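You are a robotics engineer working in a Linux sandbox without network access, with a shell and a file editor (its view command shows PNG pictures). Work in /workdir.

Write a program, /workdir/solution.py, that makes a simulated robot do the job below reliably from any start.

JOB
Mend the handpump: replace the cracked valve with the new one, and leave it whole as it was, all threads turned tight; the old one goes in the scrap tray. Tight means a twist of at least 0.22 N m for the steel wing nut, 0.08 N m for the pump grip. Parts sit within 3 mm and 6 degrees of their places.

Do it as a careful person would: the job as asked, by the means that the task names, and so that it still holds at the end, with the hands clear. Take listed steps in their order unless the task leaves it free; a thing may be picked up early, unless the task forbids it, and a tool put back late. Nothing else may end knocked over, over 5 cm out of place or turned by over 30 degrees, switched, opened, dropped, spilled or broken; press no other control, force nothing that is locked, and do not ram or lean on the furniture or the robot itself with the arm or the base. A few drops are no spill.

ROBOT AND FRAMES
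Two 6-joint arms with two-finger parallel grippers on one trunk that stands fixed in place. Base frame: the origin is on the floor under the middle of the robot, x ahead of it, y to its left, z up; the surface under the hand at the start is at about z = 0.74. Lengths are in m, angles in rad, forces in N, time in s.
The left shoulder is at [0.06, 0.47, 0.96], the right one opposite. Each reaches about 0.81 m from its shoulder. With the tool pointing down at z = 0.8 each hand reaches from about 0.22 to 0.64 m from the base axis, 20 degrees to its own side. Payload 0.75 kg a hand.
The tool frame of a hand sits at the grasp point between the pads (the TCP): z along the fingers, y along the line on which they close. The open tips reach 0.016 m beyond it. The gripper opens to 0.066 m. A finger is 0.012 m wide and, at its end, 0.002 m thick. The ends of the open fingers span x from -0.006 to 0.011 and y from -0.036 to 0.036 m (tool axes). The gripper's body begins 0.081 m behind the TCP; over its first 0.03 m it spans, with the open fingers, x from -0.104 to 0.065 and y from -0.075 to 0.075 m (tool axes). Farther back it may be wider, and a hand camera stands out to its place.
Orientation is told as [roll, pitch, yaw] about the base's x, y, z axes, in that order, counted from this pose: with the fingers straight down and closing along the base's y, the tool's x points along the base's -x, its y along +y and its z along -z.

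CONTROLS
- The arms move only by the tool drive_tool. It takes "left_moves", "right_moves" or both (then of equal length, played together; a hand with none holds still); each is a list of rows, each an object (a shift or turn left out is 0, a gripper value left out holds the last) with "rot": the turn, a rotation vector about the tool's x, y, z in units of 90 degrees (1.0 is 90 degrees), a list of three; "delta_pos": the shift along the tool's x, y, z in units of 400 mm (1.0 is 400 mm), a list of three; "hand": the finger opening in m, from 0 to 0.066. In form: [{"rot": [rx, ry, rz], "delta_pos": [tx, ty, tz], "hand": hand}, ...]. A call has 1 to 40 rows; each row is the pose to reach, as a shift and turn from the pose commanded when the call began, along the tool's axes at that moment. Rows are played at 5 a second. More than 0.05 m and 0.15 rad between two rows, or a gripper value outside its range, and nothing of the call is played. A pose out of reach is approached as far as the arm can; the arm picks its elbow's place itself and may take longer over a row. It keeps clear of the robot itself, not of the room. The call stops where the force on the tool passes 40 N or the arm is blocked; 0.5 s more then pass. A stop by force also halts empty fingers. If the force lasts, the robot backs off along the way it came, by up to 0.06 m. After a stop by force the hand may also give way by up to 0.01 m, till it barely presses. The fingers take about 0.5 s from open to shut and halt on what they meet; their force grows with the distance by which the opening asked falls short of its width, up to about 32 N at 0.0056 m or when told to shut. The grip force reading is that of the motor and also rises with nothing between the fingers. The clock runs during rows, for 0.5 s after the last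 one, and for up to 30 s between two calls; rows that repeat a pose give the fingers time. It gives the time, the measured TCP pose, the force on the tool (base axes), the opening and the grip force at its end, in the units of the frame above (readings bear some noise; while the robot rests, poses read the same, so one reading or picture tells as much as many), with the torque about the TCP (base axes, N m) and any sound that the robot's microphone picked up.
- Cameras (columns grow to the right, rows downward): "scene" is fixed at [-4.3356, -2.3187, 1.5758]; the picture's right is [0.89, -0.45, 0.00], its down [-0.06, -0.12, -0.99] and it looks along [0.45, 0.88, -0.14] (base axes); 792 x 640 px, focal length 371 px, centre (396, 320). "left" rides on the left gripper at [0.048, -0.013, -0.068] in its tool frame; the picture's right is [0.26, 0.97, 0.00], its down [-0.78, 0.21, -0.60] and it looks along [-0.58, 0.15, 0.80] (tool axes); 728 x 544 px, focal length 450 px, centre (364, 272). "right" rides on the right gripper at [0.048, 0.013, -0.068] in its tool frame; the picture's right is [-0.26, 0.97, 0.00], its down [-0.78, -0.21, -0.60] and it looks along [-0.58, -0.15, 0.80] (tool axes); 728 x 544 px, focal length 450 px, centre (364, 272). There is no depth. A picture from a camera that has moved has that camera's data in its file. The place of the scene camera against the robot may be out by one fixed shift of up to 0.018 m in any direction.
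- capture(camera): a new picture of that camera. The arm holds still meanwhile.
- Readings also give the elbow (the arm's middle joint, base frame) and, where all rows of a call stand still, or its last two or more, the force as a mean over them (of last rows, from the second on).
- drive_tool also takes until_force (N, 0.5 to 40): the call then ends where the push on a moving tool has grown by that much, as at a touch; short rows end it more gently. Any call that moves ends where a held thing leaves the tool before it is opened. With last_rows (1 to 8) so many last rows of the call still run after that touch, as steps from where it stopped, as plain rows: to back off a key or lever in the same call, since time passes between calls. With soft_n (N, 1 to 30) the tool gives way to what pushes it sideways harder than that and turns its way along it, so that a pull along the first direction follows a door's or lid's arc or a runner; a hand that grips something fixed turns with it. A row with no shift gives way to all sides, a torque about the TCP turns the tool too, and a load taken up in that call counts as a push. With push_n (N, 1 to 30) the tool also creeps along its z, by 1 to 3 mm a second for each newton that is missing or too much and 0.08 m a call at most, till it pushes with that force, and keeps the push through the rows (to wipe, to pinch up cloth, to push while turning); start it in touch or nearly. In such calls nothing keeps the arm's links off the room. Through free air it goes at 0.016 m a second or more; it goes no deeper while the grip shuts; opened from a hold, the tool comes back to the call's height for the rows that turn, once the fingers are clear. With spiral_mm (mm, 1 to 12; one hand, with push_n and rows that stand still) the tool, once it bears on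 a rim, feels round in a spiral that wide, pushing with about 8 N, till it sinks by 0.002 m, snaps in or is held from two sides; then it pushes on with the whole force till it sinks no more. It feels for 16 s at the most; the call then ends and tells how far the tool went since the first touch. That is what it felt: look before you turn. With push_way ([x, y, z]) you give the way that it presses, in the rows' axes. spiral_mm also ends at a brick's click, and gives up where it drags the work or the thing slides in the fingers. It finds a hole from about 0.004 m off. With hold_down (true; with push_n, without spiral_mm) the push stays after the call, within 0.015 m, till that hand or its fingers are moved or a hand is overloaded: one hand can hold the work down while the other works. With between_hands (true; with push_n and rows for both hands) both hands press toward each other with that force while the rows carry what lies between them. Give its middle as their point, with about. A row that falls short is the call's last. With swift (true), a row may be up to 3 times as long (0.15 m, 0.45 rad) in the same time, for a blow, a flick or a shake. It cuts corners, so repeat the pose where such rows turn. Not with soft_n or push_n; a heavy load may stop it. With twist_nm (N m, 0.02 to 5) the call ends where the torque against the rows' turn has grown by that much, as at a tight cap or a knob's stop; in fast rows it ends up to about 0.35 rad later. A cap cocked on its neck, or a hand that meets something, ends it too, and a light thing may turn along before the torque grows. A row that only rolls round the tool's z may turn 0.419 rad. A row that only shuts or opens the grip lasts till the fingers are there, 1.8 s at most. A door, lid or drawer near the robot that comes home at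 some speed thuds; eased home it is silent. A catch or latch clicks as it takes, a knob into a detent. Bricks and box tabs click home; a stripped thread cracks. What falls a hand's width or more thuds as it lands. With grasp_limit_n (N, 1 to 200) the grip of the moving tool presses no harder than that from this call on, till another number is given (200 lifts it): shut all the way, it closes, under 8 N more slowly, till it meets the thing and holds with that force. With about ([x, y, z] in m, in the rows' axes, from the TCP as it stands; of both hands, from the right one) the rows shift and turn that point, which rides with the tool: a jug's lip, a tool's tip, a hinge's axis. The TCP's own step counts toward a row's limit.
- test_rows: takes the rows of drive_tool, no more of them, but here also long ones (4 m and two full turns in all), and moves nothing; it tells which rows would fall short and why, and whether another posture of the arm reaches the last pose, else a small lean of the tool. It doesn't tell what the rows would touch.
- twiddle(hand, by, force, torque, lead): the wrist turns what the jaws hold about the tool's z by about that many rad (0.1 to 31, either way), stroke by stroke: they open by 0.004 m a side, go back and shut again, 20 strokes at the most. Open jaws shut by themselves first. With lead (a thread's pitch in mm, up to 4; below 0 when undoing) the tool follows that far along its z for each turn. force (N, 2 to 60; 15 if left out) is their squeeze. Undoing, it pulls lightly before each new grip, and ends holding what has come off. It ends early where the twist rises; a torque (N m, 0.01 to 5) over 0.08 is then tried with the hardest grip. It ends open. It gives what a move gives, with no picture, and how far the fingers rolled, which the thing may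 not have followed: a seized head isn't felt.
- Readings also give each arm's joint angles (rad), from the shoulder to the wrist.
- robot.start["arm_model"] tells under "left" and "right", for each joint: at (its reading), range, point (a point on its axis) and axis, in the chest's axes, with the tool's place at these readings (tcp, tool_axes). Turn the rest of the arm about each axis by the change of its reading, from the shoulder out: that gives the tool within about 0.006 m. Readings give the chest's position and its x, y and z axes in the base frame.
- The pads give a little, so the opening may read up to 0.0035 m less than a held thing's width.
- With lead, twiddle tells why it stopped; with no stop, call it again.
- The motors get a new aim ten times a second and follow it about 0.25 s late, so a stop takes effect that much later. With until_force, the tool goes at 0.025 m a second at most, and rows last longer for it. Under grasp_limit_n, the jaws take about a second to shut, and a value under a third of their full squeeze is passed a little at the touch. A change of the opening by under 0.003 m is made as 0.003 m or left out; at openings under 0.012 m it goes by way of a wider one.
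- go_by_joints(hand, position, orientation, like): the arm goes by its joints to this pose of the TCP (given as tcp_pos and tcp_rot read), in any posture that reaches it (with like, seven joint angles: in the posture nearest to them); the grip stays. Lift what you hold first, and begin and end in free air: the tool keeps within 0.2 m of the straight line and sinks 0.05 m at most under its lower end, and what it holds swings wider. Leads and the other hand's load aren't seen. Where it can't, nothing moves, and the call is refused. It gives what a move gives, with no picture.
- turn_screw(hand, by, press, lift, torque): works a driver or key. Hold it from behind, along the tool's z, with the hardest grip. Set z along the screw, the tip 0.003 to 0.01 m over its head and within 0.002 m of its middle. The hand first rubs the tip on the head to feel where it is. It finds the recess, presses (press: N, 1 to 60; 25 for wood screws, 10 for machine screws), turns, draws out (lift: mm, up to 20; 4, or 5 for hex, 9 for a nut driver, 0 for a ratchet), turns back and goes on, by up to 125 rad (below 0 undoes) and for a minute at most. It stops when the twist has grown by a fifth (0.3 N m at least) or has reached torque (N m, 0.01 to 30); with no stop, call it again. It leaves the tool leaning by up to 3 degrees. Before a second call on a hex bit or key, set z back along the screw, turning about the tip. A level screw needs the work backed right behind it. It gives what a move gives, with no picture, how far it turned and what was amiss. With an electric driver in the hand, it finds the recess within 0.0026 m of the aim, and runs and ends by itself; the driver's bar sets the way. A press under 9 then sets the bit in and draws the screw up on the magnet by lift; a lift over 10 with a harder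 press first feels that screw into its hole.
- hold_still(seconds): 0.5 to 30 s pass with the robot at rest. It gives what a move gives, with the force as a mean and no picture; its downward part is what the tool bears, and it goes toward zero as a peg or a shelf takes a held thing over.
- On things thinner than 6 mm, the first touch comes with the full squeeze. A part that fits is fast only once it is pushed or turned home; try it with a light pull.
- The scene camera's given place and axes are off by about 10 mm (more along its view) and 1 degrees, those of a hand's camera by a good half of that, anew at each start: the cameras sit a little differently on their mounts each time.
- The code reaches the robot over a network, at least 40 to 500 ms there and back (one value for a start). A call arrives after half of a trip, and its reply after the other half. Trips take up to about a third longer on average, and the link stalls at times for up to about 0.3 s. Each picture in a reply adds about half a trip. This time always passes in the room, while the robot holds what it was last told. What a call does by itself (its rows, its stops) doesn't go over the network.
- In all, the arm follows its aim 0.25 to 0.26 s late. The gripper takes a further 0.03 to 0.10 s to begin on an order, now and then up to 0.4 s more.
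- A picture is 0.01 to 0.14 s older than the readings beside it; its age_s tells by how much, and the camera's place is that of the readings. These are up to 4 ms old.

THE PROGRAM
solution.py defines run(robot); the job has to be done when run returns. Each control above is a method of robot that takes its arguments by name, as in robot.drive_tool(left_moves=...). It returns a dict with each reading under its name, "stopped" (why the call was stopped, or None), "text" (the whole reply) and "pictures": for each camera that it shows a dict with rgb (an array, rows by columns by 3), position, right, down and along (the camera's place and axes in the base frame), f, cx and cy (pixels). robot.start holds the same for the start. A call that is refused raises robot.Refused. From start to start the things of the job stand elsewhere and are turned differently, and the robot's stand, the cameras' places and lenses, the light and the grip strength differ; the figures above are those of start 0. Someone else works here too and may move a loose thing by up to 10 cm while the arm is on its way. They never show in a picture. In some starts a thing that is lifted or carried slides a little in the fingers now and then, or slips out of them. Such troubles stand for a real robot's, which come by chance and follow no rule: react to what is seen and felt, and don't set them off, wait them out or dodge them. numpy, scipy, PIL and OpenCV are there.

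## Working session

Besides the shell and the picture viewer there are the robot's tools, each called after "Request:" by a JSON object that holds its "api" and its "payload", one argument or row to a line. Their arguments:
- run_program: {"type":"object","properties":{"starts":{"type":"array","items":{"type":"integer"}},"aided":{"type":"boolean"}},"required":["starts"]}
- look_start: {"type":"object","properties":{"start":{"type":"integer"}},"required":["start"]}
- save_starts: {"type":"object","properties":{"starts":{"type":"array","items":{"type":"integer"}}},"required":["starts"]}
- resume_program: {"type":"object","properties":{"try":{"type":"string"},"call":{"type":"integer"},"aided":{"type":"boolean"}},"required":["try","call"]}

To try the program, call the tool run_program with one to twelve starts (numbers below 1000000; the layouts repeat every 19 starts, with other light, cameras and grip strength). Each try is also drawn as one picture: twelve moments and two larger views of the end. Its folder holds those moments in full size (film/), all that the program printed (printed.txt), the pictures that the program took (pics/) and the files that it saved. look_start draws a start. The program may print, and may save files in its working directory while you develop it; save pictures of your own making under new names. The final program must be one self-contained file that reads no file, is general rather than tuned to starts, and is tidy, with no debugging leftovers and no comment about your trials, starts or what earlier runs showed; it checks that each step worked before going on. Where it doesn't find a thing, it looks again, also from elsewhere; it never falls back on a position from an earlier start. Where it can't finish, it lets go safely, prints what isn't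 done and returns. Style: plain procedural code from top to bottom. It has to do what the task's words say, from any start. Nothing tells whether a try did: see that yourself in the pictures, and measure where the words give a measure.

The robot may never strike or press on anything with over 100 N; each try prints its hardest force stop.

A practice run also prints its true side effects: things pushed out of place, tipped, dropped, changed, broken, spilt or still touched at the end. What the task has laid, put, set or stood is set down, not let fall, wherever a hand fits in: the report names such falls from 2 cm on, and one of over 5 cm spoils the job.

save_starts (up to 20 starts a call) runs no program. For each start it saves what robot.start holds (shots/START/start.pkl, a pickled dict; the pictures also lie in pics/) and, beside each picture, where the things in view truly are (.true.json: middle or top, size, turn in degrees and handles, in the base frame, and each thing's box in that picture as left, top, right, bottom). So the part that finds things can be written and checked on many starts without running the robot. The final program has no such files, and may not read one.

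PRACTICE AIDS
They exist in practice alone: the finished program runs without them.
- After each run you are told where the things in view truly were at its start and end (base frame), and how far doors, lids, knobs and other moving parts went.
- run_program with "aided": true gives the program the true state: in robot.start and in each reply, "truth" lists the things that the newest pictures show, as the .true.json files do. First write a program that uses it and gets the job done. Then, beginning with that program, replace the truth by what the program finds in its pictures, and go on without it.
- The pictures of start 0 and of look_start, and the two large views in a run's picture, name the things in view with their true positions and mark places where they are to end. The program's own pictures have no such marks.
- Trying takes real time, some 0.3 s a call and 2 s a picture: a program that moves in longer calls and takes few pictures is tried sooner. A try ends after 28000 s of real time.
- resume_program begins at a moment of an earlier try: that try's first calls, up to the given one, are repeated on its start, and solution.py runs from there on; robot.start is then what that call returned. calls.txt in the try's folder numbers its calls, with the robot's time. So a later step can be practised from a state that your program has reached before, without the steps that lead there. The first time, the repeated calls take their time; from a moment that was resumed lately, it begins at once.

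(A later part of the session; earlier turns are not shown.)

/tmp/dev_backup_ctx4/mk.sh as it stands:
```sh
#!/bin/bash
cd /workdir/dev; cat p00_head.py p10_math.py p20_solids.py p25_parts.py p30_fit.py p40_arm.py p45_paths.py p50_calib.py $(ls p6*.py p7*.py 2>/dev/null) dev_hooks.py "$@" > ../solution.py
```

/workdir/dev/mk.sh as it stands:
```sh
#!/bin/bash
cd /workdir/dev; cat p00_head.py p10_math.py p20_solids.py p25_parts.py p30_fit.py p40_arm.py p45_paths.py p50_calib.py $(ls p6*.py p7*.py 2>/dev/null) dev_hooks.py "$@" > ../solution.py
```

```bash
cd /workdir; cat dev/p60_things.py dev/p70_nuts.py dev/dev_hooks.py
```

```text
# ---------------------------------------------------------------- finding things

STANDING = [0.004, 0.004, 0.1, 0.004, 0.004, 0.0005]  # how far a fit may turn and shift a thing that stands level
IN_FINGERS = [0.08, 0.08, 0.05, 0.003, 0.003, 0.002]
ANY_WAY = [0.1, 0.1, 0.1, 0.005, 0.005, 0.005]
PUMP_ROUND = [((0, 0, 0.12), 0.0), ((-0.06, -0.08, 0.02), 0.9), ((0.04, 0.1, 0.02), -0.9)]  # places to look at, and swings


def refit(arm, view, name, at, spread, reaches=(10, 5, 3), without=()):
    """Fit a thing that is about at this pose. Returns its pose and the share of its edges that match."""
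    solids, behind = arm["things"][name]["solids"], scenery(arm, view, [name, *without])
    pivot = apply(at, arm["things"][name]["skin"].mean(0))
    motion, share, count, _ = fit(view, moved(solids, at), view["camera"], pivot, spread, reaches, behind, 3.0)
    miss = tint_miss(view, moved(solids, motion @ at), view["camera"], behind)
    note("refit", name, round(share, 2), count, round(float(miss), 2), (motion @ at)[:3, 3] * 1000, "yaw", np.degrees(yaw_of(motion @ at)).round(1), "moved", (motion @ at - at)[:3, 3] * 1000, np.degrees(turn_vector(motion[:3, :3])))  #dev
    return motion @ at, share * (count > 45 and miss < 0.25)


def best_fit(arm, view, name, guesses, spread, reaches=(10, 5, 3), least=0.6, without=()):
    """Note where a thing is, if it fits the picture from one of the guesses. Tells whether it does."""
    at, share = None, 0.0
    for guess in guesses:
        if share < 0.75:
            at, share = max((at, share), refit(arm, view, name, guess, spread, reaches, without), key=lambda r: r[1])
    if share >= least:
        note_place(arm["things"][name], at)
    return share >= least


def open_bench(arm, view, without):
    """The pixels that no known thing takes up."""
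    cells = stuff_map(view, scenery(arm, view, without), view["camera"], 8) == STUFFS.index("wood")
    cells = cv2.erode(cells.astype(np.uint8), np.ones((2, 2), np.uint8))
    return cv2.resize(cells, tuple(int(n) for n in view["size"]), interpolation=cv2.INTER_NEAREST)


def tray_guesses(arm, view):
    """Poses of grey patches on the bench that have the size of the tray."""
    usable = open_bench(arm, view, ["tray"])
    tint = view["tint"][..., 0]
    grey = (tint > np.percentile(tint[usable > 0], 30) + 0.11) & (usable > 0)
    cell, corner = 0.002, view["camera"][:3, 3] * [1, 1, 0] + [-0.6, -0.6, 0.02]
    grid = corner + cell * np.dstack(np.meshgrid(np.arange(600), np.arange(600)) + (np.zeros((600, 600)),))
    plan = cv2.remap(grey.astype(np.uint8), project(view, view["camera"], grid).clip(-9, 9999).astype(np.float32), None,
                     cv2.INTER_NEAREST)
    plan = cv2.morphologyEx(cv2.morphologyEx(plan, cv2.MORPH_OPEN, np.ones((3, 3))), cv2.MORPH_CLOSE, np.ones((7, 7)))
    guesses = []
    for outline in cv2.findContours(plan, cv2.RETR_EXTERNAL, cv2.CHAIN_APPROX_SIMPLE)[0]:
        middle, sides, angle = cv2.minAreaRect(outline)
        if 0.085 < cell * min(sides) < 0.15 and 0.11 < cell * max(sides) < 0.18:
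            guesses += [spun(np.radians(angle + more), [*(corner[:2] + cell * np.array(middle)), 0]) @ pose([x, y, 0])
                        for x, y in 0.015 * np.array([(0, 0), (1, 0), (-1, 0), (0, 1), (0, -1)]) for more in (0, 90)]
    return guesses


def spot(arm, view, name, middle, radius):
    """Look for a thing that stands on the bench within this far of a place. Tells whether it is found."""
    thing = arm["things"][name]
    known = [] if thing["at"] is None else [spun(yaw_of(thing["at"]), thing["at"][:3, 3] * [1, 1, 0])]
    spread = STANDING[:5] + [arm["height_doubt"]]
    if best_fit(arm, view, name, known, spread, least=0.68):
        return True
    if name == "tray":
        return best_fit(arm, view, name, tray_guesses(arm, view), np.multiply(spread, [1, 1, 1, 3, 3, 1]), (16, 10, 5, 3), 0.65)
    yaws = np.radians(np.arange(0, 180, 12)) if name in NUTS else [yaw_of(known[0]) if known else 0.0]
    guesses = likely_places(view, thing["solids"], view["camera"], [spun(yaw) for yaw in yaws], np.asarray(middle), radius,
                            open_bench(arm, view, [name]))
    return best_fit(arm, view, name, guesses, spread, (6, 4, 3), least=0.62)


def bench_places(arm):
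    """Places from which the arm can search its part of the bench."""
    left = np.sign(arm["shoulder"][1])
    places = [(0.36, 0.0), (0.56, -0.12), (0.56, 0.12), (0.35, 0.22 * left), (0.56, 0.36 * left), (0.35, 0.45 * left)]
    return [apply(arm["base"], [x, y, BENCH_HEIGHT]) * [1, 1, 0] for x, y in places if y > WORK_AREA[1] + 0.1]


def find(arm, name, fallen=False):
    """Find a thing: round about where it was, then with both arms all over the bench. One that has fallen, on the pump too."""
    thing, plan = arm["things"][name], []
    if thing["at"] is not None:
        thing["at"] = spun(yaw_of(thing["at"]), thing["at"][:3, 3] * [1, 1, 0])
        plan += [(arm, thing["at"][:3, 3], swing) for swing in (0.0, 0.9, -0.9)]
    if fallen:
        left = arm if arm["side"] == "left" else arm["other"]
        plan[1:1] = [(left, np.array(place), swing) for place, swing in PUMP_ROUND]
    for swing in (0.0, 0.8, -0.8):
        plan += [(one, place, swing) for one in (arm, arm["other"]) for place in bench_places(one)]
    for looker, place, swing in plan:
        make_way(looker["other"])
        view = look_at(looker, place, 0.28, -0.15, swing)
        if view and spot(looker, view, name, place, 0.2):
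            return
        if view:
            thing["at"] = None
        if view and fallen and spot_fallen(looker, view, name, place):
            return
    raise Trouble(f"the {name} is not to be found")


def on_bench(thing):
    return thing["at"] is None or thing["at"][2, 3] < 0.012


def see_on_rod(arm, view, name):
    """Note a nut's height and turn on its rod. Tells whether it is there."""
    thing = arm["things"][name]
    spread = [0.01, 0.01, 0.2, 0.0007, 0.0007, 0.001]
    known = [] if on_bench(thing) else [spun(yaw_of(thing["at"]), [*HOMES[name][:2], thing["at"][2, 3]])]
    if best_fit(arm, view, name, known, spread, least=0.68):
        return True
    rests = [spun(yaw, (COVER_TOP + height) * UP) for yaw in np.radians(np.arange(0, 180, 12)) for height in (0.001, 0.006)]
    guesses = likely_places(view, thing["solids"], view["camera"], rests, HOMES[name], 0.001, 1.0)
    return best_fit(arm, view, name, known + guesses, spread, (6, 4, 3), least=0.5)


def see_in_pump(arm, view, name):
    """Note how a part sits in the pump. Tells whether it is there."""
    sight_pump(arm, view, without=[name])
    if name in NUTS:
        return see_on_rod(arm, view, name)
    home = spun(yaw_of(arm["things"][name]["at"]), HOMES[name])
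    cocked = [about(HOMES[name] + 0.018 * way, 0.25 * np.cross(way, -UP), -0.002 * way) @ home
              for way in (turn(angle * UP)[:, 0] for angle in np.arange(6) * np.pi / 3)]
    at, share = refit(arm, view, name, home, [0.02, 0.02, 0.01, 0.002, 0.002, 0.001])
    if share < 0.65 and best_fit(arm, view, name, cocked + [above(home, 0.007)], ANY_WAY, least=max(share + 0.2, 0.62)):
        return True
    if share > 0.45:
        arm["things"][name]["at"] = at
    return share > 0.45


def find_in_pump(arm, name):
    """Look whether a part is in the pump."""
    make_way(arm["other"])
    for swing in (0.0, 0.6, -0.6):
        view = look_at(arm, HOMES[name], 0.2, 0.0, swing)
        if view and see_in_pump(arm, view, name):
            return True
    return False


# ---------------------------------------------------------------- the wing nuts
# The half open fingers work a nut like a fork: down on either side of its wings, round, up and back.

PITCH = 0.00125
THREAD = 6 * 2 * np.pi  # how far a nut turns between its seat and the end of its rod
FREE_HEIGHT = 0.0074  # how far it has then risen
SHORT_OF_SEAT = np.radians(65)
FORK_GAP = 0.028
FORK_LIFT = 0.022
FORK_PLAY = np.radians(53)  # how far the fork turns before it meets the wings
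ROLL_LIMIT = 2.85
FIRM_TWIST = 0.55  # the 0.22 N m asked for, the wrist's own friction and a good margin


def fork_at(name, axes, height, back=0.0):
    """The hand's pose for a nut that has risen by this height, drawn back along the fingers."""
    return pose(HOMES[name] + (0.016 + height) * UP - (FINGER_END - 0.008 + back) * axes[:, 2], axes)


def rolled(joints, roll):
    return np.r_[joints[:5], roll]


def fork_axes(arm, name):
    """The hand's axes, as upright as reach and the pump's grip allow, for working a nut all the way round."""
    room, best = clearance_test(arm, FORK_GAP, [name, "cover", "base"]), (np.inf, None)
    for lean in np.radians(np.arange(0, 25, 2)):
        for aside in np.radians(np.arange(-90, 91, 15)) if lean else [0.0]:
            axes = tool_axes(bearing(arm, HOMES[name]) + aside, lean)
            postures = [joints_for(arm, fork_at(name, axes, *where)) for where in ((0.0, 0.0), (0.012, FORK_LIFT))]
            if lean < best[0] and all(joints is not None and ease_of(arm, joints) > 0 for joints in postures):
                least = min(room(rolled(postures[0], roll)) for roll in np.linspace(-3, 3, 19))
                cost = lean + 40 * max(0.006 - least, 0) + max(0.15 - ease_of(arm, postures[1]), 0)
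                best = min(best, (cost, axes), key=lambda option: option[0])
    note("fork", name, best[0], None if best[1] is None else (np.degrees(np.arccos(-best[1][2, 2])), np.degrees(heading(-best[1][:, 0]))))  #dev
    if best[1] is None:
        raise Trouble(f"the hand cannot get at the {name}")
    return best[1]


def risen(arm, name):
    return arm["things"][name]["at"][2, 3] - COVER_TOP


def easing_off(arm):
    """Joint angles that turn the fork back from the wings, so that it cannot drag the nut up with it."""
    way, arm["pressing"] = arm["pressing"], 0
    return [rolled(arm["joints"], arm["joints"][5] - way * share * FORK_PLAY) for share in (0.15, 0.5, 0.8) if way]


def raise_fork(arm, name, axes):
    """Bring the fork over a nut, clear of its wings."""
    joints = reach_for(arm, fork_at(name, axes, risen(arm, name), FORK_LIFT))
    shift, angle = apart(hand_at(arm, rolled(arm["joints"], joints[5])), hand_at(arm, joints))
    path = easing_off(arm)
    if shift > 0.03 or angle > 0.15:
        send(arm, follow(arm, path))
        return go(arm, hand_at(arm, joints), FORK_GAP)
    path += [rolled(joints, (path or [arm["joints"]])[-1][5])] * 2
    if not (send(arm, follow(arm, path), FORK_GAP) or any(send(arm, follow(arm, path[-2:])) for _ in range(2))):
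        raise Trouble(f"the hand does not come clear of the {name}")


def stroke(arm, name, axes, angle, step=0.41, **options):
    """Turn a nut by half a turn at most (anticlockwise above zero). Ends pressing on it; returns how far it turned."""
    thing, way = arm["things"][name], np.sign(angle)
    low, high = (reach_for(arm, fork_at(name, axes, risen(arm, name), back)) for back in (0.0, FORK_LIFT))
    across = low[5] + wrap(yaw_of(thing["at"]) + np.pi / 2 - yaw_of(hand_at(arm, low)), np.pi)
    starts = [start for start in across + np.pi * np.arange(-2, 3) if abs(start) < ROLL_LIMIT]
    start = min(starts, key=lambda roll: max(way * roll + FORK_PLAY + abs(angle) - ROLL_LIMIT, 0) + 0.01 * abs(roll - arm["joints"][5]))
    end = np.clip(start + way * FORK_PLAY + angle, -ROLL_LIMIT, ROLL_LIMIT)
    back = easing_off(arm)
    now = (back or [arm["joints"]])[-1][5]
    back += [rolled(high, roll) for roll in np.linspace(now, start, 2 + int(abs(now - start) / 0.41))]
    touch = start + way * (FORK_PLAY - 0.2)
    down = [rolled(high + share * (low - high), start) for share in (0.0, 0.45, 0.8, 1.0)]
    path = back + down + [rolled(low, roll) for roll in ((start + touch) / 2, touch)]
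    turning = [rolled(low, roll) for roll in np.linspace(touch, end, 2 + int(abs(end - touch) / step))[1:]]
    if not send(arm, follow(arm, path if options else path + turning)):
        check_nut(arm, name, axes)
        return 0.0
    if options:
        send(arm, follow(arm, turning), **options)
    arm["pressing"] = way
    turned = way * max(way * (arm["joints"][5] - start) - FORK_PLAY, 0)
    height = np.clip(risen(arm, name) + PITCH * turned / (2 * np.pi), 0, FREE_HEIGHT)
    thing["at"] = spun(yaw_of(thing["at"]) + turned, HOMES[name] + height * UP)
    note("stroke", name, np.degrees(turned).round(), "height", height * 1000, "twist", twist_of(arm))  #dev
    return turned


def twist_of(arm):
    """The torque with which the hand turns what it presses on."""
    return abs(arm["torque"] @ chain(arm, arm["joints"])[0][:3, 2])


def check_nut(arm, name, axes):
    """Look at a nut from just above it, or else from farther off."""
    raise_fork(arm, name, axes)
    if not see_in_pump(arm, look(arm), name):
        if not find_in_pump(arm, name):
            raise Slipped(f"the {name} is not on its rod")
        raise_fork(arm, name, axes)


def spin_nut(arm, name, axes, angle):
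    """Turn a nut by about this angle, in quick strokes."""
    way, left_to_turn = np.sign(angle), abs(angle)
    while left_to_turn > 0.3:
        step = 0.2 if way > 0 and risen(arm, name) < 0.0004 else 0.41
        left_to_turn -= max(way * stroke(arm, name, axes, way * min(left_to_turn, np.pi), step), 0.3)


def unscrew(arm, name, leans):
    """Run a nut off its thread, and leave its wings so that the hand can take it."""
    axes = fork_axes(arm, name)
    check_nut(arm, name, axes)
    seat = arm["things"][name].setdefault("seat", np.clip(risen(arm, name), -0.001, 0.0005))  # as the camera sees it
    for _ in range(4):
        spin_nut(arm, name, axes, 2 * np.pi * max(FREE_HEIGHT - risen(arm, name), 0) / PITCH)
        check_nut(arm, name, axes)
        if risen(arm, name) > seat + FREE_HEIGHT - 0.0008:
            break
    spin_nut(arm, name, axes, 2 * np.pi)
    at = arm["things"][name]["at"]
    ways = {more: way_to_take(arm, name, at @ spun(more), leans) for more in np.radians([0, *range(30, 180, 15)])}
    spin_nut(arm, name, axes, min(ways, key=lambda more: ways[more][0] + 0.1 * (more > 0) if ways[more] else np.inf))
    raise_fork(arm, name, axes)


def run_down(arm, name):
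    """Screw a nut down in quick strokes till it is just short of its seat. The turns are counted by its wings."""
    axes, thing = fork_axes(arm, name), arm["things"][name]
    check_nut(arm, name, axes)
    for _ in range(6):
        seen = 2 * np.pi * (risen(arm, name) - thing["seat"]) / PITCH
        if seen > thing["to_seat"] + 6 * np.pi:  # it has turned without following its thread
            thing["to_seat"] = min(seen - 2 * np.pi, THREAD)
        angle, before = thing["to_seat"] - SHORT_OF_SEAT, yaw_of(thing["at"])
        note("to seat", name, np.degrees(thing["to_seat"]).round(), np.degrees(seen).round())  #dev
        if angle < 0.35:
            return
        angle = angle if angle < 3 * np.pi else np.pi * np.floor(angle / np.pi - 1.5)
        spin_nut(arm, name, axes, -angle)
        check_nut(arm, name, axes)
        thing["to_seat"] -= angle - wrap(yaw_of(thing["at"]) - before + angle, np.pi)
    raise Slipped(f"the {name} does not run down its thread")


def press_on(arm, name, wanted, most):
    """Turn on in small steps till the twist is as wanted, and well above that at which the nut still gives way.

    Ends early where the wrist runs out of room or the fork creeps off. Returns the twist then wanted and that reached.
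    """
    start, place, twists = arm["joints"][5], hand_at(arm)[:3, 3], [twist_of(arm)]
    while max(twists) - 0.2 < twists[-1] < wanted and arm["aim"][5] > -ROLL_LIMIT - 0.1:
        step = np.clip((wanted - twists[-1]) / 12 + 0.008, 0.015, 0.05)
        if not send(arm, [rolled(arm["aim"], arm["aim"][5] - step)] * 2):
            break
        twists.append(twist_of(arm))
        if step > 0.025 and twists[-1] - twists[-2] < 2.5 * step:
            wanted = np.clip(twists[-1] + 0.4, wanted, most)
        note("TWIST", name, np.degrees(arm["joints"][5]).round(1), round(twists[-1], 2), round(wanted, 2))  #dev
        if (np.abs(hand_at(arm)[:3, 3] - place) > [0.008, 0.008, 0.004]).any():
            break
    arm["things"][name]["at"] = arm["things"][name]["at"] @ spun(arm["joints"][5] - start)
    return wanted, max(twists)


def tighten(arm, name, most):
    """Turn a nut till it stands firm or takes the most twist that it is to get. It must then be seen on the cover."""
    axes, wanted, firm_tries = fork_axes(arm, name), FIRM_TWIST, 0
    check_nut(arm, name, axes)
    for _ in range(18):
        twist = 0.0
        if stroke(arm, name, axes, -1.7, 0.06, twist_nm=0.12) > -1.5 and arm["pressing"]:
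            wanted, twist = press_on(arm, name, wanted, most)
        check_nut(arm, name, axes)
        firm_tries += twist > 0.8 * FIRM_TWIST
        if (twist >= wanted or firm_tries > 3) and risen(arm, name) < arm["things"][name]["seat"] + 0.002:
            return
    raise Trouble(f"the {name} does not come tight")
import pickle, time, io, traceback
np.set_printoptions(precision=2, suppress=True, linewidth=220)
_LOG = open("log.txt", "w")
_N = [0, 0]
def note(*a):
    print(*a, file=_LOG, flush=True)
def trace(arm, n):
    r = arm["reply"]; h = hand_at(arm)
    extra = [l for l in r["text"].split("\n") if not l.startswith(("left_", "right_", "chest", "time", "stops so far", "left joints", "right joints"))]
    note(f"   . {arm['side'][0]} t={r['time_s']} n={n} p={h[:3,3]*1000} gap={arm['gap']*1000:.1f} F={arm['force']} T={arm['torque']} lag={np.degrees(arm['aim']-arm['joints'])}", r["stopped"] or "", extra or "")
def _dump(arm, name, light):
    class P(pickle.Pickler):
        def persistent_id(self, o):
            if o is arm["robot"]: return "robot"
            if isinstance(o, dict) and "text" in o and "stopped" in o: return "reply"
            if light and any(o is t["skin"] for t in arm["things"].values()): return "skin"
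    with open(name, "wb") as f: P(f).dump(arm)
def _load(name, robot=None):
    class U(pickle.Unpickler):
        def persistent_load(self, k): return robot if k == "robot" else None
    return U(open(name, "rb")).load()
def keep(arm, view):
    _N[0] += 1
    _dump(arm, f"view{_N[0]:03d}.pkl", True)
    note(f"picture {_N[0]} {arm['side']} t={arm['reply']['time_s']}")
    for t in _N[1] or []:
        if "centre" in t and "crusher" not in t["name"]:
            note("      TRUTH", t["name"], t["centre"], "yaw", t["yaw"], "tilt", t["tilt"], t["foot_top_z"])
def spy(robot):
    cap = robot.capture
    def capture(**k):
        r = cap(**k); _N[1] = r.get("truth"); return r
    robot.capture = capture
def checkpoint(left, k):
    t = max(left["reply"]["time_s"], left["other"]["reply"]["time_s"])
    left["step"] = k
    _dump(left, f"state{k:02d}.pkl", False); note(f"===== checkpoint {k} t={t}")
def restore(robot, name):
    left = _load(name, robot); r = robot.hold_still(seconds=0.5)
    for a in (left, left["other"]): read(a, r)
    for a in (left,left['other']): a.setdefault('barred',[])
    for k,S in SHAPES.items(): left['things'][k].update(solids=S,skin=skin(S))
    return left, left["other"]

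RESUME = {}
def resumed(robot):
    if robot.start["time_s"] < 5: return None
    import glob
    for f in glob.glob(RESUME_FROM + "/state*.pkl"):
        L = _load(f, robot)
        if np.abs(np.delete(robot.start["left_joint angles"], 2) - L["joints"]).max() < 0.004 and L["step"] >= RESUME.get("min", 0):
            return restore(robot, f)[0], L["step"]
    raise RuntimeError("no state")
RESUME_FROM = "/workdir/runs/0[3-9][0-9]_start*"
```

```bash
cd /workdir; cat dev/p72_stack.py dev/p75_job.py; cat dev/fin.py
```

```text
# ---------------------------------------------------------------- the pump's upper part
# Barrel, head, cover and plunger are lifted as one stack, by the barrel and from the side. The barrel is
# held low, so that the loose head stays clear of the fingers even if it slides in them.

SIDE_GRASP = pose([0, 0, 0.081], tool_axes(np.radians(-80), np.radians(74))) @ pose([0, 0, -0.01])
BARREL_WIDTH = 0.0565
PLUNGER_DROP = 0.018  # how far the plunger sinks once it is off the cage
LIFTED = 0.168  # the barrel's foot is then well above the rods
ON_BENCH = -SEAT_FLOOR
LUGS_FOOT = 0.129


def backed(hand, distance):
    """A side grasp's pose, drawn back level."""
    return pose(-distance * unit(hand[:3, 2] * [1, 1, 0]) + 0.05 * distance * UP) @ hand


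def stack_park(arm):
    """The pose on the bench at which the stack can be left."""
    options = []
    for x in np.arange(-0.1, 0.07, 0.02):
        for y in (0.23, 0.25, 0.27):
            for yaw in np.radians([0, 10, 20, 30, 40]):
                at = spun(yaw, [x, y, ON_BENCH])
                hand = at @ SIDE_GRASP
                options.append((0.5 * yaw + abs(x) + 3 * y, [above(hand, 0.01), above(backed(hand, 0.12), 0.01),
                                                             above(hand, LIFTED - ON_BENCH)], at))
    best = best_of(arm, options, BARREL_WIDTH)
    if best is None:
        raise Trouble("there is no room on the bench for the pump's upper part")
    return best[2]


def note_stack_at(things, at):
    """Note a pose for the standing barrel, and move the notes of cover and grip along with it."""
    motion = at @ inverse(things["barrel"]["at"])
    for name in STACKED:
        things[name]["at"] = motion @ things[name]["at"]
    sink_plunger(things)


def stack_guesses(view, at):
    """Poses at which the stack may stand: first the noted one, then what the picture suggests on the bench near by."""
    yield at
    rests = [spun(yaw_of(at) + yaw, ON_BENCH * UP) for yaw in np.radians(np.arange(-48, 49, 12))]
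    yield from likely_places(view, SHAPES["barrel"] + COVER, view["camera"], rests, at[:3, 3], 0.12, 1.0)


def see_stack(arm, view):
    """Note how barrel, cover and grip stand. Tells whether they are there."""
    things = arm["things"]
    before = things["barrel"]["at"]
    for guess in stack_guesses(view, before):
        note_stack_at(things, guess)
        at, share = refit(arm, view, "barrel", guess, STANDING, (12, 6, 3))
        note_stack_at(things, at if share >= 0.6 else before)
        if share >= 0.6:
            break
    else:
        return False
    riding = [above(at, 0.021)] + [at @ about(HOMES[name], [-0.175 * np.sign(HOMES[name][1]), 0, 0]) for name in NUTS]
    if not (best_fit(arm, view, "cover", [things["cover"]["at"], at], [0.01, 0.01, 0.1, 0.004, 0.004, 0.001], (14, 8, 4, 3))
            or best_fit(arm, view, "cover", riding, ANY_WAY, (14, 8, 4, 3))):
        return False
    turned = [things["grip"]["at"] @ spun(yaw) for yaw in (0.0, 0.3, -0.3, 0.6, -0.6)]
    best_fit(arm, view, "grip", turned, [0.01, 0.01, 0.1, 0.004, 0.004, 0.001], (14, 8, 4, 3))
    return True


def cover_miss(things):
    """How far the cover's holes are from those of the head."""
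    holes = [HOMES[name] for name in NUTS]
    return np.linalg.norm(apply(place_of(things["cover"]), holes) - apply(place_of(things["barrel"]), holes), axis=1).max()


def square_cover(arm):
    """Take the cover by one end and lay it true on the head."""
    things = arm["things"]
    at, goal = things["cover"]["at"], things["barrel"]["at"]
    grasps = [tips_at([0, y, 0.152], tool_axes(azimuth, lean)) for y in (-0.055, 0.055)
              for azimuth in (-np.pi / 2, np.pi / 2) for lean in LEANS]
    way = best_of(arm, [(awkwardness(arm, at @ grasp), [at @ grasp, above(at @ grasp, HOVER), goal @ grasp], grasp)
                        for grasp in grasps], 0.062, ["cover", "barrel", "base"], wanted=0.006)
    if way is None:
        raise Trouble("the hand cannot get at the cover")
    go(arm, way[1][1], 0.062)
    glide(arm, way[1][0], 0.008)
    set_grip(arm, 0.0)
    hand = goal @ inverse(at) @ pose(at[:3, 0] * ((hand_at(arm) - way[1][0])[:3, 3] @ -at[:3, 0])) @ pose(hand_at(arm)[:3, 3], way[1][0][:3, :3])
    riding = max(apply(at, HOMES[name])[2] for name in NUTS) - apply(goal, COVER_TOP * UP)[2]
    lead = glide(arm, above(hand, max(riding, 0.0) + 0.001), 0.002)
    lead = glide(arm, above(hand, max(riding, 0.0) + 0.0005), 0.002, lead)
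    glide(arm, hand, 0.003, lead)
    set_grip(arm, 0.062)
    things["cover"]["at"] = goal
    glide(arm, above(hand, HOVER), 0.012)


def square_grip(arm):
    """Turn the pump's grip back to how it stood, by shutting the fingers on it."""
    grip = arm["things"]["grip"]
    grasps = [tips_at(0.206 * UP, tool_axes(azimuth, lean)) for azimuth in (0, np.pi) for lean in LEANS]
    way = best_of(arm, [(awkwardness(arm, grasp), [grasp, above(grasp, HOVER)]) for grasp in grasps], 0.05)
    if way and abs(wrap(yaw_of(grip["at"]), np.pi)) > np.radians(3.5):
        go(arm, way[1][1], 0.05)
        glide(arm, way[1][0], 0.008)
        set_grip(arm, 0.018)
        set_grip(arm, 0.05)
        grip["at"] = np.eye(4)
        glide(arm, way[1][1], 0.012)


def grasp_stack(arm):
    things = arm["things"]
    hand = things["barrel"]["at"] @ SIDE_GRASP
    go(arm, above(backed(hand, 0.12), 0.01), OPEN)
    lead = glide(arm, backed(hand, 0.05), 0.012)
    glide(arm, hand, 0.005, lead)
    set_grip(arm, 0.0)
    if abs(arm["gap"] - BARREL_WIDTH) > 0.004:
        leave_stack(arm)
        raise Slipped("the fingers missed the barrel")
    count_as_held(arm, STACKED)
    arm["load"] = 1.0


def leave_stack(arm):
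    hand = hand_at(arm)
    set_grip(arm, OPEN)
    glide(arm, backed(hand, 0.05), 0.008)
    glide(arm, above(backed(hand, 0.12), 0.01), 0.015)


def move_stack(arm, at, step):
    """Take the held stack to a pose, slowly enough for the loose cover to stay put."""
    glide(arm, at @ inverse(arm["things"]["barrel"]["in_hand"]), step)


def see_stack_in_hand(arm):
    """Note how far the barrel has slid down in the fingers. Tells whether the head is still well clear of them."""
    things, view = arm["things"], look(arm)
    maps, at, scores = edge_maps(view, 1.0), place_of(things["barrel"]), []
    solids = [dict(HEAD[0], edges=CREASES)] + SPOUT + moved(BARREL, np.eye(4), HIDES)
    hiding = moved(fingers(view["gap"]), hand_at(arm), HIDES)
    slides = np.arange(-0.004, 0.04, 0.001)
    for slide in slides:
        _, pixels, normals, _, _ = visible_edges(view, moved(solids, above(at, -slide)) + hiding, view["camera"], 4.0)
        columns, rows = (pixels + 1).astype(int).T
        scores.append(maps[way_of(normals), rows, columns].sum() / max(len(rows), 40))
    note("slide", slides[np.argmax(scores)].round(3), round(max(scores), 2), np.sort(scores)[-8].round(2))  #dev
    for name in STACKED:
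        note_place(things[name], above(place_of(things[name]), -slides[np.argmax(scores)]))
    slid = (inverse(things["barrel"]["in_hand"]) - SIDE_GRASP)[2, 3]
    return slid < 0.016 and abs(arm["gap"] - arm["width"]) < 0.0012


def release_stack(arm, at):
    """Let the stack down the last bit to where it is to stand, and draw the hand back."""
    things = arm["things"]
    move_stack(arm, above(at, 0.004), 0.004)
    arm["load"] = 0.0
    glide(arm, above(hand_at(arm), at[2, 3] - place_of(things["barrel"])[2, 3]), 0.002)
    count_as_let_go(arm)
    note_stack_at(things, at)
    leave_stack(arm)


def sink_plunger(things):
    """Note that the plunger rests on the cage in the pump, and hangs from the cover anywhere else."""
    barrel, grip = place_of(things["barrel"]), place_of(things["grip"])
    drop = 0.0 if at_home(things, "barrel", 0.01) else PLUNGER_DROP
    note_place(things["grip"], above(grip, barrel[2, 3] - drop - grip[2, 3]))


def raise_stack(arm):
    """Lift the stack from where it stands to above the rods. If it slides too far, it is stood there again."""
    things = arm["things"]
    start = things["barrel"]["at"]
    grasp_stack(arm)
    for height, step in ((start[2, 3] + 0.035, 0.004), (LIFTED, 0.007)):
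        move_stack(arm, above(start, height - start[2, 3]), step)
        sink_plunger(things)
        if not see_stack_in_hand(arm):
            stand_stack(arm, start)
            raise Slipped("the barrel has slid in the fingers")


def stand_stack(arm, at):
    """Let the held stack down on the pump or on the bench, from straight above."""
    if at[2, 3] > ON_BENCH / 2 and place_of(arm["things"]["barrel"])[2, 3] > ROD_TOP - LUGS_FOOT:
        thread_stack(arm)
    elif at[2, 3] < ON_BENCH / 2:
        move_stack(arm, above(at, 0.025), 0.008)
        see_stack_in_hand(arm)
    release_stack(arm, at)


def carry_stack(arm, at):
    """Move the standing stack to a pose on the pump or on the bench."""
    raise_stack(arm)
    move_stack(arm, above(at, LIFTED - at[2, 3]), 0.005)
    see_stack_in_hand(arm)
    stand_stack(arm, at)


def find_stack(arm):
    """Look at the standing stack till it is made out."""
    things = arm["things"]
    x, y, _ = things["barrel"]["at"][:3, 3]
    note_stack_at(things, spun(yaw_of(things["barrel"]["at"]), [x, y, 0.0 if np.hypot(x, y) < 0.1 else ON_BENCH]))
    make_way(arm["other"])
    for swing in (0.0, 0.5, -0.5, 0.9, -0.9):
        view = look_at(arm, apply(things["barrel"]["at"], 0.13 * UP), 0.24, 0.1, swing)
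        if view and at_home(things, "barrel", 0.01):
            sight_pump(arm, view, without=["cover", "grip"])
        if view and see_stack(arm, view):
            note("cover miss", cover_miss(things), "grip yaw", np.degrees(yaw_of(things["grip"]["at"])))  #dev
            return
    raise Trouble("the pump's upper part is not to be found")


def check_stack(arm):
    """Look at the standing stack, and see to it that its cover lies as true as the hand can lay it."""
    for allowed in (0.0012, 0.0016, 0.002, 0.003, 0.003):
        find_stack(arm)
        if cover_miss(arm["things"]) < max(allowed, 0.0025 * at_home(arm["things"], "barrel", 0.01)):
            return
        square_cover(arm)
    raise Trouble("the cover does not lie true")


def watch_stack(arm, swings):
    """Have the other arm's camera measure, from two sides, how the held stack hangs over the rods."""
    things, other = arm["things"], arm["other"]
    at = place_of(things["barrel"])
    pivot, total, pull = apply(at, 0.135 * UP), np.diag(1 / np.square(ANY_WAY)), np.zeros(6)
    for swing in swings:
        view = look_at(other, 0.1 * UP, 0.28, 0.4, swing)
        if view and any(sight_pump(other, view, rough) for rough in (False, True)):
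            motion, share, _, covariance = fit(view, moved(things["barrel"]["solids"], at), view["camera"], pivot, ANY_WAY,
                                               (16, 8, 4, 3), scenery(other, view, ["barrel"]), 3.0)
            along = np.r_[0, 0, 0, 0.01 * (pivot - view["camera"][:3, 3])]
            information = np.linalg.inv(covariance + np.outer(along, along)) * (share > 0.5)
            note("watch", round(share, 2), view["camera"][:3, 3], (apply(motion, pivot) - pivot) * 1000, np.degrees(turn_vector(motion[:3, :3])))  #dev
            total, pull = total + information, pull + information @ np.r_[turn_vector(motion[:3, :3]), apply(motion, pivot) - pivot]
    state = np.linalg.solve(total, pull)
    for name in STACKED:
        note_place(things[name], about(pivot, state[:3], state[3:]) @ place_of(things[name]))
    note_stack(things)  #dev


def note_stack(things):  #dev
    at = place_of(things["barrel"])  #dev
    note("stack head", apply(at, 0.135 * UP) * 1000, "foot", apply(at, 0.035 * UP) * 1000, np.degrees(turn_vector(at[:3, :3])))  #dev


def thread_stack(arm):
    """Let the held stack down till the rods have gone through head and cover."""
    barrel, swings = arm["things"]["barrel"], [-0.55, 0.55]
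    clear = ROD_TOP - LUGS_FOOT + 0.005
    for x, y, yaw in [(0, 0, 0), (0, 0, 0), (1, 0, 0), (-1, 0, 0), (0, 1, 0), (0, -1, 0), (0, 0, 1), (0, 0, -1)] * 2:
        move_stack(arm, pose((clear + 0.018) * UP), 0.007)
        watch_stack(arm, swings)
        swings.reverse()
        hand = spun(0.025 * yaw, [0.0015 * x, 0.0015 * y, 0]) @ inverse(barrel["in_hand"])
        lead = home_in(arm, above(hand, clear), 0.008)
        for start, end in ((clear, clear - 0.013), (clear - 0.013, clear - 0.029)):
            glide(arm, above(hand, end), 0.002, lead, above(hand, start))
            note_stack(arm["things"])  #dev
            if place_of(barrel)[2, 3] > end + 0.003:
                break
        else:
            return
    raise Trouble("the pump's upper part does not go down the rods")


# ---------------------------------------------------------------- the job, step by step

LEFT_TOUR = [(0.27, 0.1, 0.6, 0), (0.26, 0.1, -0.3, 0), (0.24, 0.75, 0.6, 0), (0.24, 0.75, -0.45, 0),
             (0.25, 0.0, 0.0, -1.0), (0.26, 0.1, 0.0, 1.2), (0.25, 0.0, 0.0, 0)]
RIGHT_TOUR = [(0.32, 0.1, 0.0, 0), (0.3, 0.1, -0.5, 0.6), (0.3, 0.6, 0.5, 0), (0.28, 0.3, 0.0, -0.7)]


def attempts(arm, name, count=5):
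    """Count the attempts at a part; before each but the first, look for it unless a hand holds it."""
    for attempt in range(count):
        if attempt and not arm["things"][name]["holder"]:
            recover(arm, name)
        yield attempt
    raise Trouble(f"the {name} would not stay in the fingers or in its place")


def get_to_know(left):
    right = left["other"]
    make_way(right)
    learn_camera(left)
    find_pump(left)
    learn_arm(left, LEFT_TOUR)
    right["base"] = left["base"]
    make_way(left)
    learn_camera(right)
    learn_arm(right, RIGHT_TOUR)
    find(right, "tray")
    find(right, "new valve")
    make_way(right)


def take_out(arm, name):
    """Take a part out of the pump and stand it on the bench."""
    thing = arm["things"][name]
    for _ in attempts(arm, name):
        if on_bench(thing) and not thing["holder"]:
            return
        try:
            place = free_place([arm], name)
            if name in NUTS and not thing["holder"]:
                unscrew(arm, name, leans_for(arm, name, place))
            fetch(arm, name, place)
            return set_down(arm, name, place)
        except Trouble as trouble:
            print(trouble)


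def put_in(arm, name):
    """Put a part from the bench into the pump; a nut, on the end of its rod."""
    thing = arm["things"][name]
    place = HOMES[name] + (FREE_HEIGHT * UP if name in NUTS else 0)
    for _ in attempts(arm, name):
        try:
            if not sits(thing, place):
                fetch(arm, name, place)
                fit_in(arm, name, place, (ROD_TOP if name in NUTS else SEAT_RIM) - place[2])
                if not (see_in_pump(arm, look(arm), name) and sits(thing, place)):
                    raise Slipped(f"the {name} does not sit as it should")
            return
        except Trouble as trouble:
            print(trouble)


def sits(thing, place):
    return not thing["holder"] and np.linalg.norm(thing["at"][:3, 3] - place) < 0.0028 and tilt_of(thing["at"]) < 0.09


def scrap_old_valve(left):
    things, name = left["things"], "old valve"
    for _ in attempts(left, name, 6):
        try:
            if in_tray(things):
                return
            place = apply(things["tray"]["at"], TRAY_FLOOR * UP)
            costs = [(min([lean + cost for lean, cost in leans_for(one, name, place).items()] + [np.inf]), one)
                     for one in (left, left["other"])]
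            arm = left if costs[0][0] < max(costs[1][0], 0.65) else left["other"]
            fetch(arm, name, place)
            at = bring_over(arm, name, place, 0.07)
            view = look(arm)
            see_in_hand(arm, view, name)
            if not spot(arm, view, "tray", place, 0.1):
                find(arm, "tray")
            floor = apply(things["tray"]["at"], TRAY_FLOOR * UP)
            if np.linalg.norm(floor - place) > 0.012 or apart(place_of(things[name]), above(at, 0.07))[0] > 0.012:
                raise Slipped("the tray is not where it was")
            lower(arm, name, pose(floor, at[:3, :3]))
            if not (best_fit(arm, look(arm), name, [things[name]["at"]], ANY_WAY, least=0.4) and in_tray(things)):
                raise Slipped("the old valve is not seen in the tray")
            make_way(left["other"])
            return
        except Trouble as trouble:
            print(trouble)


def in_tray(things):
    valve = things["old valve"]
    return not valve["holder"] and (np.abs((inverse(things["tray"]["at"]) @ valve["at"])[:3, 3]) < [0.05, 0.035, 0.015]).all()


def open_pump(arm):
    for _ in range(5):
        try:
            check_stack(arm)
            if not at_home(arm["things"], "barrel", 0.01):
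                return
            carry_stack(arm, stack_park(arm))
        except Slipped as slip:
            print(slip)
    raise Trouble("the barrel would not stay in the fingers")


def close_pump(arm):
    for _ in range(5):
        try:
            check_stack(arm)
            if at_home(arm["things"], "barrel"):
                return square_grip(arm)
            carry_stack(arm, np.eye(4))
        except Slipped as slip:
            print(slip)
    raise Trouble("the pump's upper part does not sit on its base")


def screw_on(arm, name):
    for _ in attempts(arm, name, 3):
        try:
            if not at_home(arm["things"], name, FREE_HEIGHT + 0.002):
                put_in(arm, name)
                arm["things"][name]["to_seat"] = THREAD
            return run_down(arm, name)
        except Slipped as slip:
            print(slip)


def tighten_nuts(arm):
    """Bed the cover against both nuts and ease it again; then tighten them for good, and feel the first once more."""
    tighten(arm, "left nut", 0.6)
    spin_nut(arm, "left nut", fork_axes(arm, "left nut"), 2 * np.pi)
    for name, most in (("right nut", 0.75), ("left nut", 1.2), ("right nut", 0.75)):
        tighten(arm, name, most)
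    find_stack(arm)
    square_grip(arm)


STEPS = [
    ("find the pump, the new valve and the scrap tray", get_to_know),
    ("take off the left wing nut", lambda arm: take_out(arm, "left nut")),
    ("take off the right wing nut", lambda arm: take_out(arm, "right nut")),
    ("lift off barrel, head and cover", open_pump),
    ("take out the cage", lambda arm: take_out(arm, "cage")),
    ("put the cracked valve in the scrap tray", scrap_old_valve),
    ("put in the new valve", lambda arm: put_in(arm, "new valve")),
    ("put back the cage", lambda arm: put_in(arm, "cage")),
    ("put back barrel, head and cover", close_pump),
    ("screw on the left wing nut", lambda arm: screw_on(arm, "left nut")),
    ("screw on the right wing nut", lambda arm: screw_on(arm, "right nut")),
    ("tighten the wing nuts", tighten_nuts),
]


def set_up(robot):
    things = {name: new_thing(solids, pose(HOMES[name]) if name not in ("new valve", "tray") else None)
              for name, solids in SHAPES.items()}
    left, right = new_arm(robot, "left", things), new_arm(robot, "right", things)
    left["other"], right["other"] = right, left
    return left


def put_down_load(arm):
    """Stand whatever the hand holds on the bench."""
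    things = arm["things"]
    if things["barrel"]["holder"] is arm:
        park, at = stack_park(arm), place_of(things["barrel"])
        move_stack(arm, above(at, LIFTED - at[2, 3]), 0.007)
        move_stack(arm, above(park, LIFTED - ON_BENCH), 0.005)
        stand_stack(arm, park)
    for name in GRIPS:
        if things[name]["holder"] is arm:
            set_down(arm, name, free_place([arm], name))


def run(robot):
    spy(robot)  #dev
    left, done = resumed(robot) or (set_up(robot), 0)  #dev
    #final left, done = set_up(robot), 0
    try:
        for title, step in STEPS[done:]:  #dev
        #final for _, step in STEPS:
            note("#####", title)  #dev
            step(left)
            done += 1
            checkpoint(left, done)  #dev
    except (Trouble, robot.Refused) as trouble:
        note(traceback.format_exc())  #dev
        print("Cannot go on:", trouble)
    for arm in (left, left["other"]):
        for action in (put_down_load, make_way):
            try:
                action(arm)
            except (Trouble, robot.Refused) as trouble:
                print(f"While clearing the {arm['side']} hand:", trouble)
    for title, _ in STEPS[done:]:
        print("Not done:", title)
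    if done == len(STEPS):
        print("The pump is mended.")
"""Build the tidy single file."""
import re,glob,os,sys
here=os.path.dirname(os.path.abspath(__file__))
src=[open(f).read().strip('\n') for f in sorted(glob.glob(here+'/p[0-9][0-9]_*.py'))]
L=[re.sub(r'#final ','',l) for l in '\n\n\n'.join(src).split('\n') if not l.rstrip().endswith('#dev')]
s=re.sub(r'\n{4,}','\n\n\n','\n'.join(L)).strip('\n')+'\n'
open(sys.argv[1] if len(sys.argv)>1 else here+'/../solution.py','w').write(s)
```

```bash
cd /workdir; bash dev/mk.sh x4.py; python dev/lint.py | grep -v unused; wc -l solution.py
```

```text
2463 solution.py
```

Request:
{"api": "run_program", "payload": {
  "starts": [200,201,202,203,204,205],
  "aided": true
}}

```text
start 200: the program ran to its end; ended at 833 s after 230 calls; force stops 0; side effects: lp worn was dropped, not set down; picture: runs/045_start200/film.png
truly, at the start (base frame, m): new valve middle [0.38, 0.153, 0.751], turned -149.0 degrees; pump barrel middle [0.49, 0.1, 0.82], turned -90.0 degrees; pump plunger middle [0.49, 0.1, 0.875], turned -90.0 degrees; spout head middle [0.467, 0.1, 0.875], turned -90.0 degrees; pump cover middle [0.49, 0.1, 0.903], turned -90.0 degrees; steel wing nut middle [0.49, 0.16, 0.913], turned -90.0 degrees; steel wing nut middle [0.49, 0.04, 0.913], turned -90.0 degrees; pump grip middle [0.49, 0.1, 0.948], turned -90.0 degrees; scrap top [0.63, -0.2, 0.744], turned -90.0 degrees
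truly, at the end (base frame, m): new valve middle [0.379, 0.153, 0.751], turned -149.0 degrees; valve cage middle [0.456, -0.109, 0.754], turned 142.0 degrees; pump barrel middle [0.488, 0.329, 0.785], turned -89.0 degrees; pump cover middle [0.488, 0.329, 0.868], turned -88.0 degrees; steel wing nut middle [0.391, 0.041, 0.751], turned -117.0 degrees; steel wing nut middle [0.302, 0.174, 0.751], turned -156.0 degrees; pump grip middle [0.488, 0.328, 0.895], turned -87.0 degrees; cracked valve middle [0.349, 0.024, 0.752], turned 157.0 degrees; scrap top [0.63, -0.2, 0.744], turned -90.0 degrees; scrap tray middle [0.63, -0.2, 0.755], turned -90.0 degrees
recovered left nut flange
recovered right nut flange
recovered cage flange
NOT recovered old valve bench no hand can get at the old valve where it has fallen

start 201: the program ran to its end; ended at 2613 s after 509 calls; force stops 0; side effects: lp cage is still touched; picture: runs/045_start201/film.png
truly, at the start (base frame, m): new valve middle [0.382, 0.047, 0.751], turned -67.0 degrees; pump barrel middle [0.49, 0.1, 0.82], turned -90.0 degrees; spout head middle [0.467, 0.1, 0.875], turned -90.0 degrees; pump cover middle [0.49, 0.1, 0.903], turned -90.0 degrees; steel wing nut middle [0.49, 0.16, 0.913], turned -90.0 degrees; steel wing nut middle [0.49, 0.04, 0.913], turned -90.0 degrees; pump grip middle [0.49, 0.1, 0.948], turned -90.0 degrees; scrap top [0.63, -0.2, 0.744], turned -90.0 degrees
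truly, at the end (base frame, m): new valve middle [0.384, 0.0, 0.752], turned -131.0 degrees; pump barrel middle [0.488, 0.331, 0.785], turned -90.0 degrees; spout head middle [0.465, 0.331, 0.84], turned -90.0 degrees; pump cover middle [0.488, 0.332, 0.868], turned -91.0 degrees; steel wing nut middle [0.229, -0.058, 0.751], turned -65.0 degrees; steel wing nut middle [0.252, 0.037, 0.748], turned 8.0 degrees; pump grip middle [0.489, 0.331, 0.895], turned -90.0 degrees; cracked valve middle [0.49, 0.1, 0.786], turned -90.0 degrees; scrap top [0.63, -0.2, 0.744], turned -90.0 degrees; leaflet middle [0.827, 0.281, 0.873], turned -105.0 degrees; scrap tray middle [0.63, -0.2, 0.755], turned -90.0 degrees
recovered left nut bench
recovered right nut flange
NOT recovered cage flange the left arm was stopped on its way

start 202: the program ran to its end; ended at 1023 s after 288 calls; force stops 0; side effects: none; picture: runs/045_start202/film.png
truly, at the start (base frame, m): new valve middle [0.41, -0.133, 0.751], turned 112.0 degrees; pump barrel middle [0.49, 0.1, 0.82], turned -90.0 degrees; spout head middle [0.467, 0.1, 0.875], turned -90.0 degrees; pump cover middle [0.49, 0.1, 0.903], turned -90.0 degrees; steel wing nut middle [0.49, 0.16, 0.913], turned -90.0 degrees; steel wing nut middle [0.49, 0.04, 0.913], turned -90.0 degrees; pump grip middle [0.49, 0.1, 0.948], turned -90.0 degrees; scrap top [0.63, -0.2, 0.744], turned -90.0 degrees
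truly, at the end (base frame, m): 
recovered left nut cover
recovered right nut cover
recovered cage bench
recovered old valve seat
recovered new valve bench

start 203: the program ran to its end; ended at 1040 s after 246 calls; force stops 0; side effects: none; picture: runs/045_start203/film.png
truly, at the start (base frame, m): new valve middle [0.403, -0.125, 0.751], turned 29.0 degrees; pump barrel middle [0.49, 0.1, 0.82], turned -90.0 degrees; pump plunger middle [0.49, 0.1, 0.875], turned -90.0 degrees; spout head middle [0.467, 0.1, 0.875], turned -90.0 degrees; pump cover middle [0.49, 0.1, 0.903], turned -90.0 degrees; steel wing nut middle [0.49, 0.16, 0.913], turned -90.0 degrees; steel wing nut middle [0.49, 0.04, 0.913], turned -90.0 degrees; pump grip middle [0.49, 0.1, 0.948], turned -90.0 degrees; scrap top [0.63, -0.2, 0.744], turned -90.0 degrees
truly, at the end (base frame, m): new valve middle [0.403, -0.125, 0.751], turned 29.0 degrees; pump barrel middle [0.489, 0.331, 0.785], turned -90.0 degrees; spout head middle [0.466, 0.332, 0.84], turned -91.0 degrees; pump cover middle [0.49, 0.331, 0.868], turned -91.0 degrees; steel wing nut middle [0.326, 0.179, 0.751], turned -159.0 degrees; steel wing nut middle [0.326, 0.106, 0.751], turned -5.0 degrees; pump grip middle [0.489, 0.331, 0.895], turned -84.0 degrees; cracked valve middle [0.49, 0.1, 0.786], turned -90.0 degrees; scrap top [0.63, -0.2, 0.744], turned -90.0 degrees; scrap tray middle [0.63, -0.2, 0.755], turned -90.0 degrees; leaflet middle [0.856, 0.363, 0.873], turned -85.0 degrees
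recovered left nut cover
recovered right nut bench
NOT recovered cage seat no hand can get at the cage where it has fallen

start 204: the program ran to its end; ended at 1336 s after 305 calls; force stops 0; side effects: lp worn was dropped, not set down; picture: runs/045_start204/film.png
truly, at the start (base frame, m): new valve middle [0.434, -0.052, 0.751], turned 81.0 degrees; pump barrel middle [0.49, 0.1, 0.82], turned -90.0 degrees; pump plunger middle [0.49, 0.1, 0.875], turned -90.0 degrees; spout head middle [0.467, 0.1, 0.875], turned -90.0 degrees; pump cover middle [0.49, 0.1, 0.903], turned -90.0 degrees; steel wing nut middle [0.49, 0.16, 0.913], turned -90.0 degrees; steel wing nut middle [0.49, 0.04, 0.913], turned -90.0 degrees; pump grip middle [0.49, 0.1, 0.948], turned -90.0 degrees; scrap top [0.63, -0.2, 0.744], turned -90.0 degrees
truly, at the end (base frame, m): new valve middle [0.434, -0.052, 0.751], turned 81.0 degrees; valve cage middle [0.787, 0.064, 0.754], turned -39.0 degrees; pump barrel middle [0.488, 0.332, 0.785], turned -90.0 degrees; spout head middle [0.466, 0.333, 0.84], turned -90.0 degrees; pump cover middle [0.489, 0.332, 0.868], turned -90.0 degrees; steel wing nut middle [0.405, 0.128, 0.751], turned -40.0 degrees; steel wing nut middle [0.606, -0.019, 0.751], turned 144.0 degrees; pump grip middle [0.489, 0.332, 0.895], turned -90.0 degrees; cracked valve middle [0.402, 0.157, 0.752], turned -134.0 degrees; scrap top [0.63, -0.2, 0.744], turned -90.0 degrees
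recovered left nut flange
recovered right nut cover
the barrel has slid in the fingers
recovered cage seat
NOT recovered old valve bench no hand can get at the old valve where it has fallen

start 205: the program ran to its end; ended at 1083 s after 260 calls; force stops 0; side effects: none; picture: runs/045_start205/film.png
truly, at the start (base frame, m): new valve middle [0.318, 0.051, 0.751], turned 125.0 degrees; pump barrel middle [0.49, 0.1, 0.82], turned -90.0 degrees; spout head middle [0.467, 0.1, 0.875], turned -90.0 degrees; pump cover middle [0.49, 0.1, 0.903], turned -90.0 degrees; steel wing nut middle [0.49, 0.16, 0.913], turned -90.0 degrees; steel wing nut middle [0.49, 0.04, 0.913], turned -90.0 degrees; pump grip middle [0.49, 0.1, 0.948], turned -90.0 degrees; scrap top [0.63, -0.2, 0.744], turned -90.0 degrees
truly, at the end (base frame, m): scrap tray middle [0.63, -0.2, 0.755], turned -90.0 degrees
recovered left nut flange
recovered right nut flange
NOT recovered cage seat no hand can get at the cage where it has fallen
```

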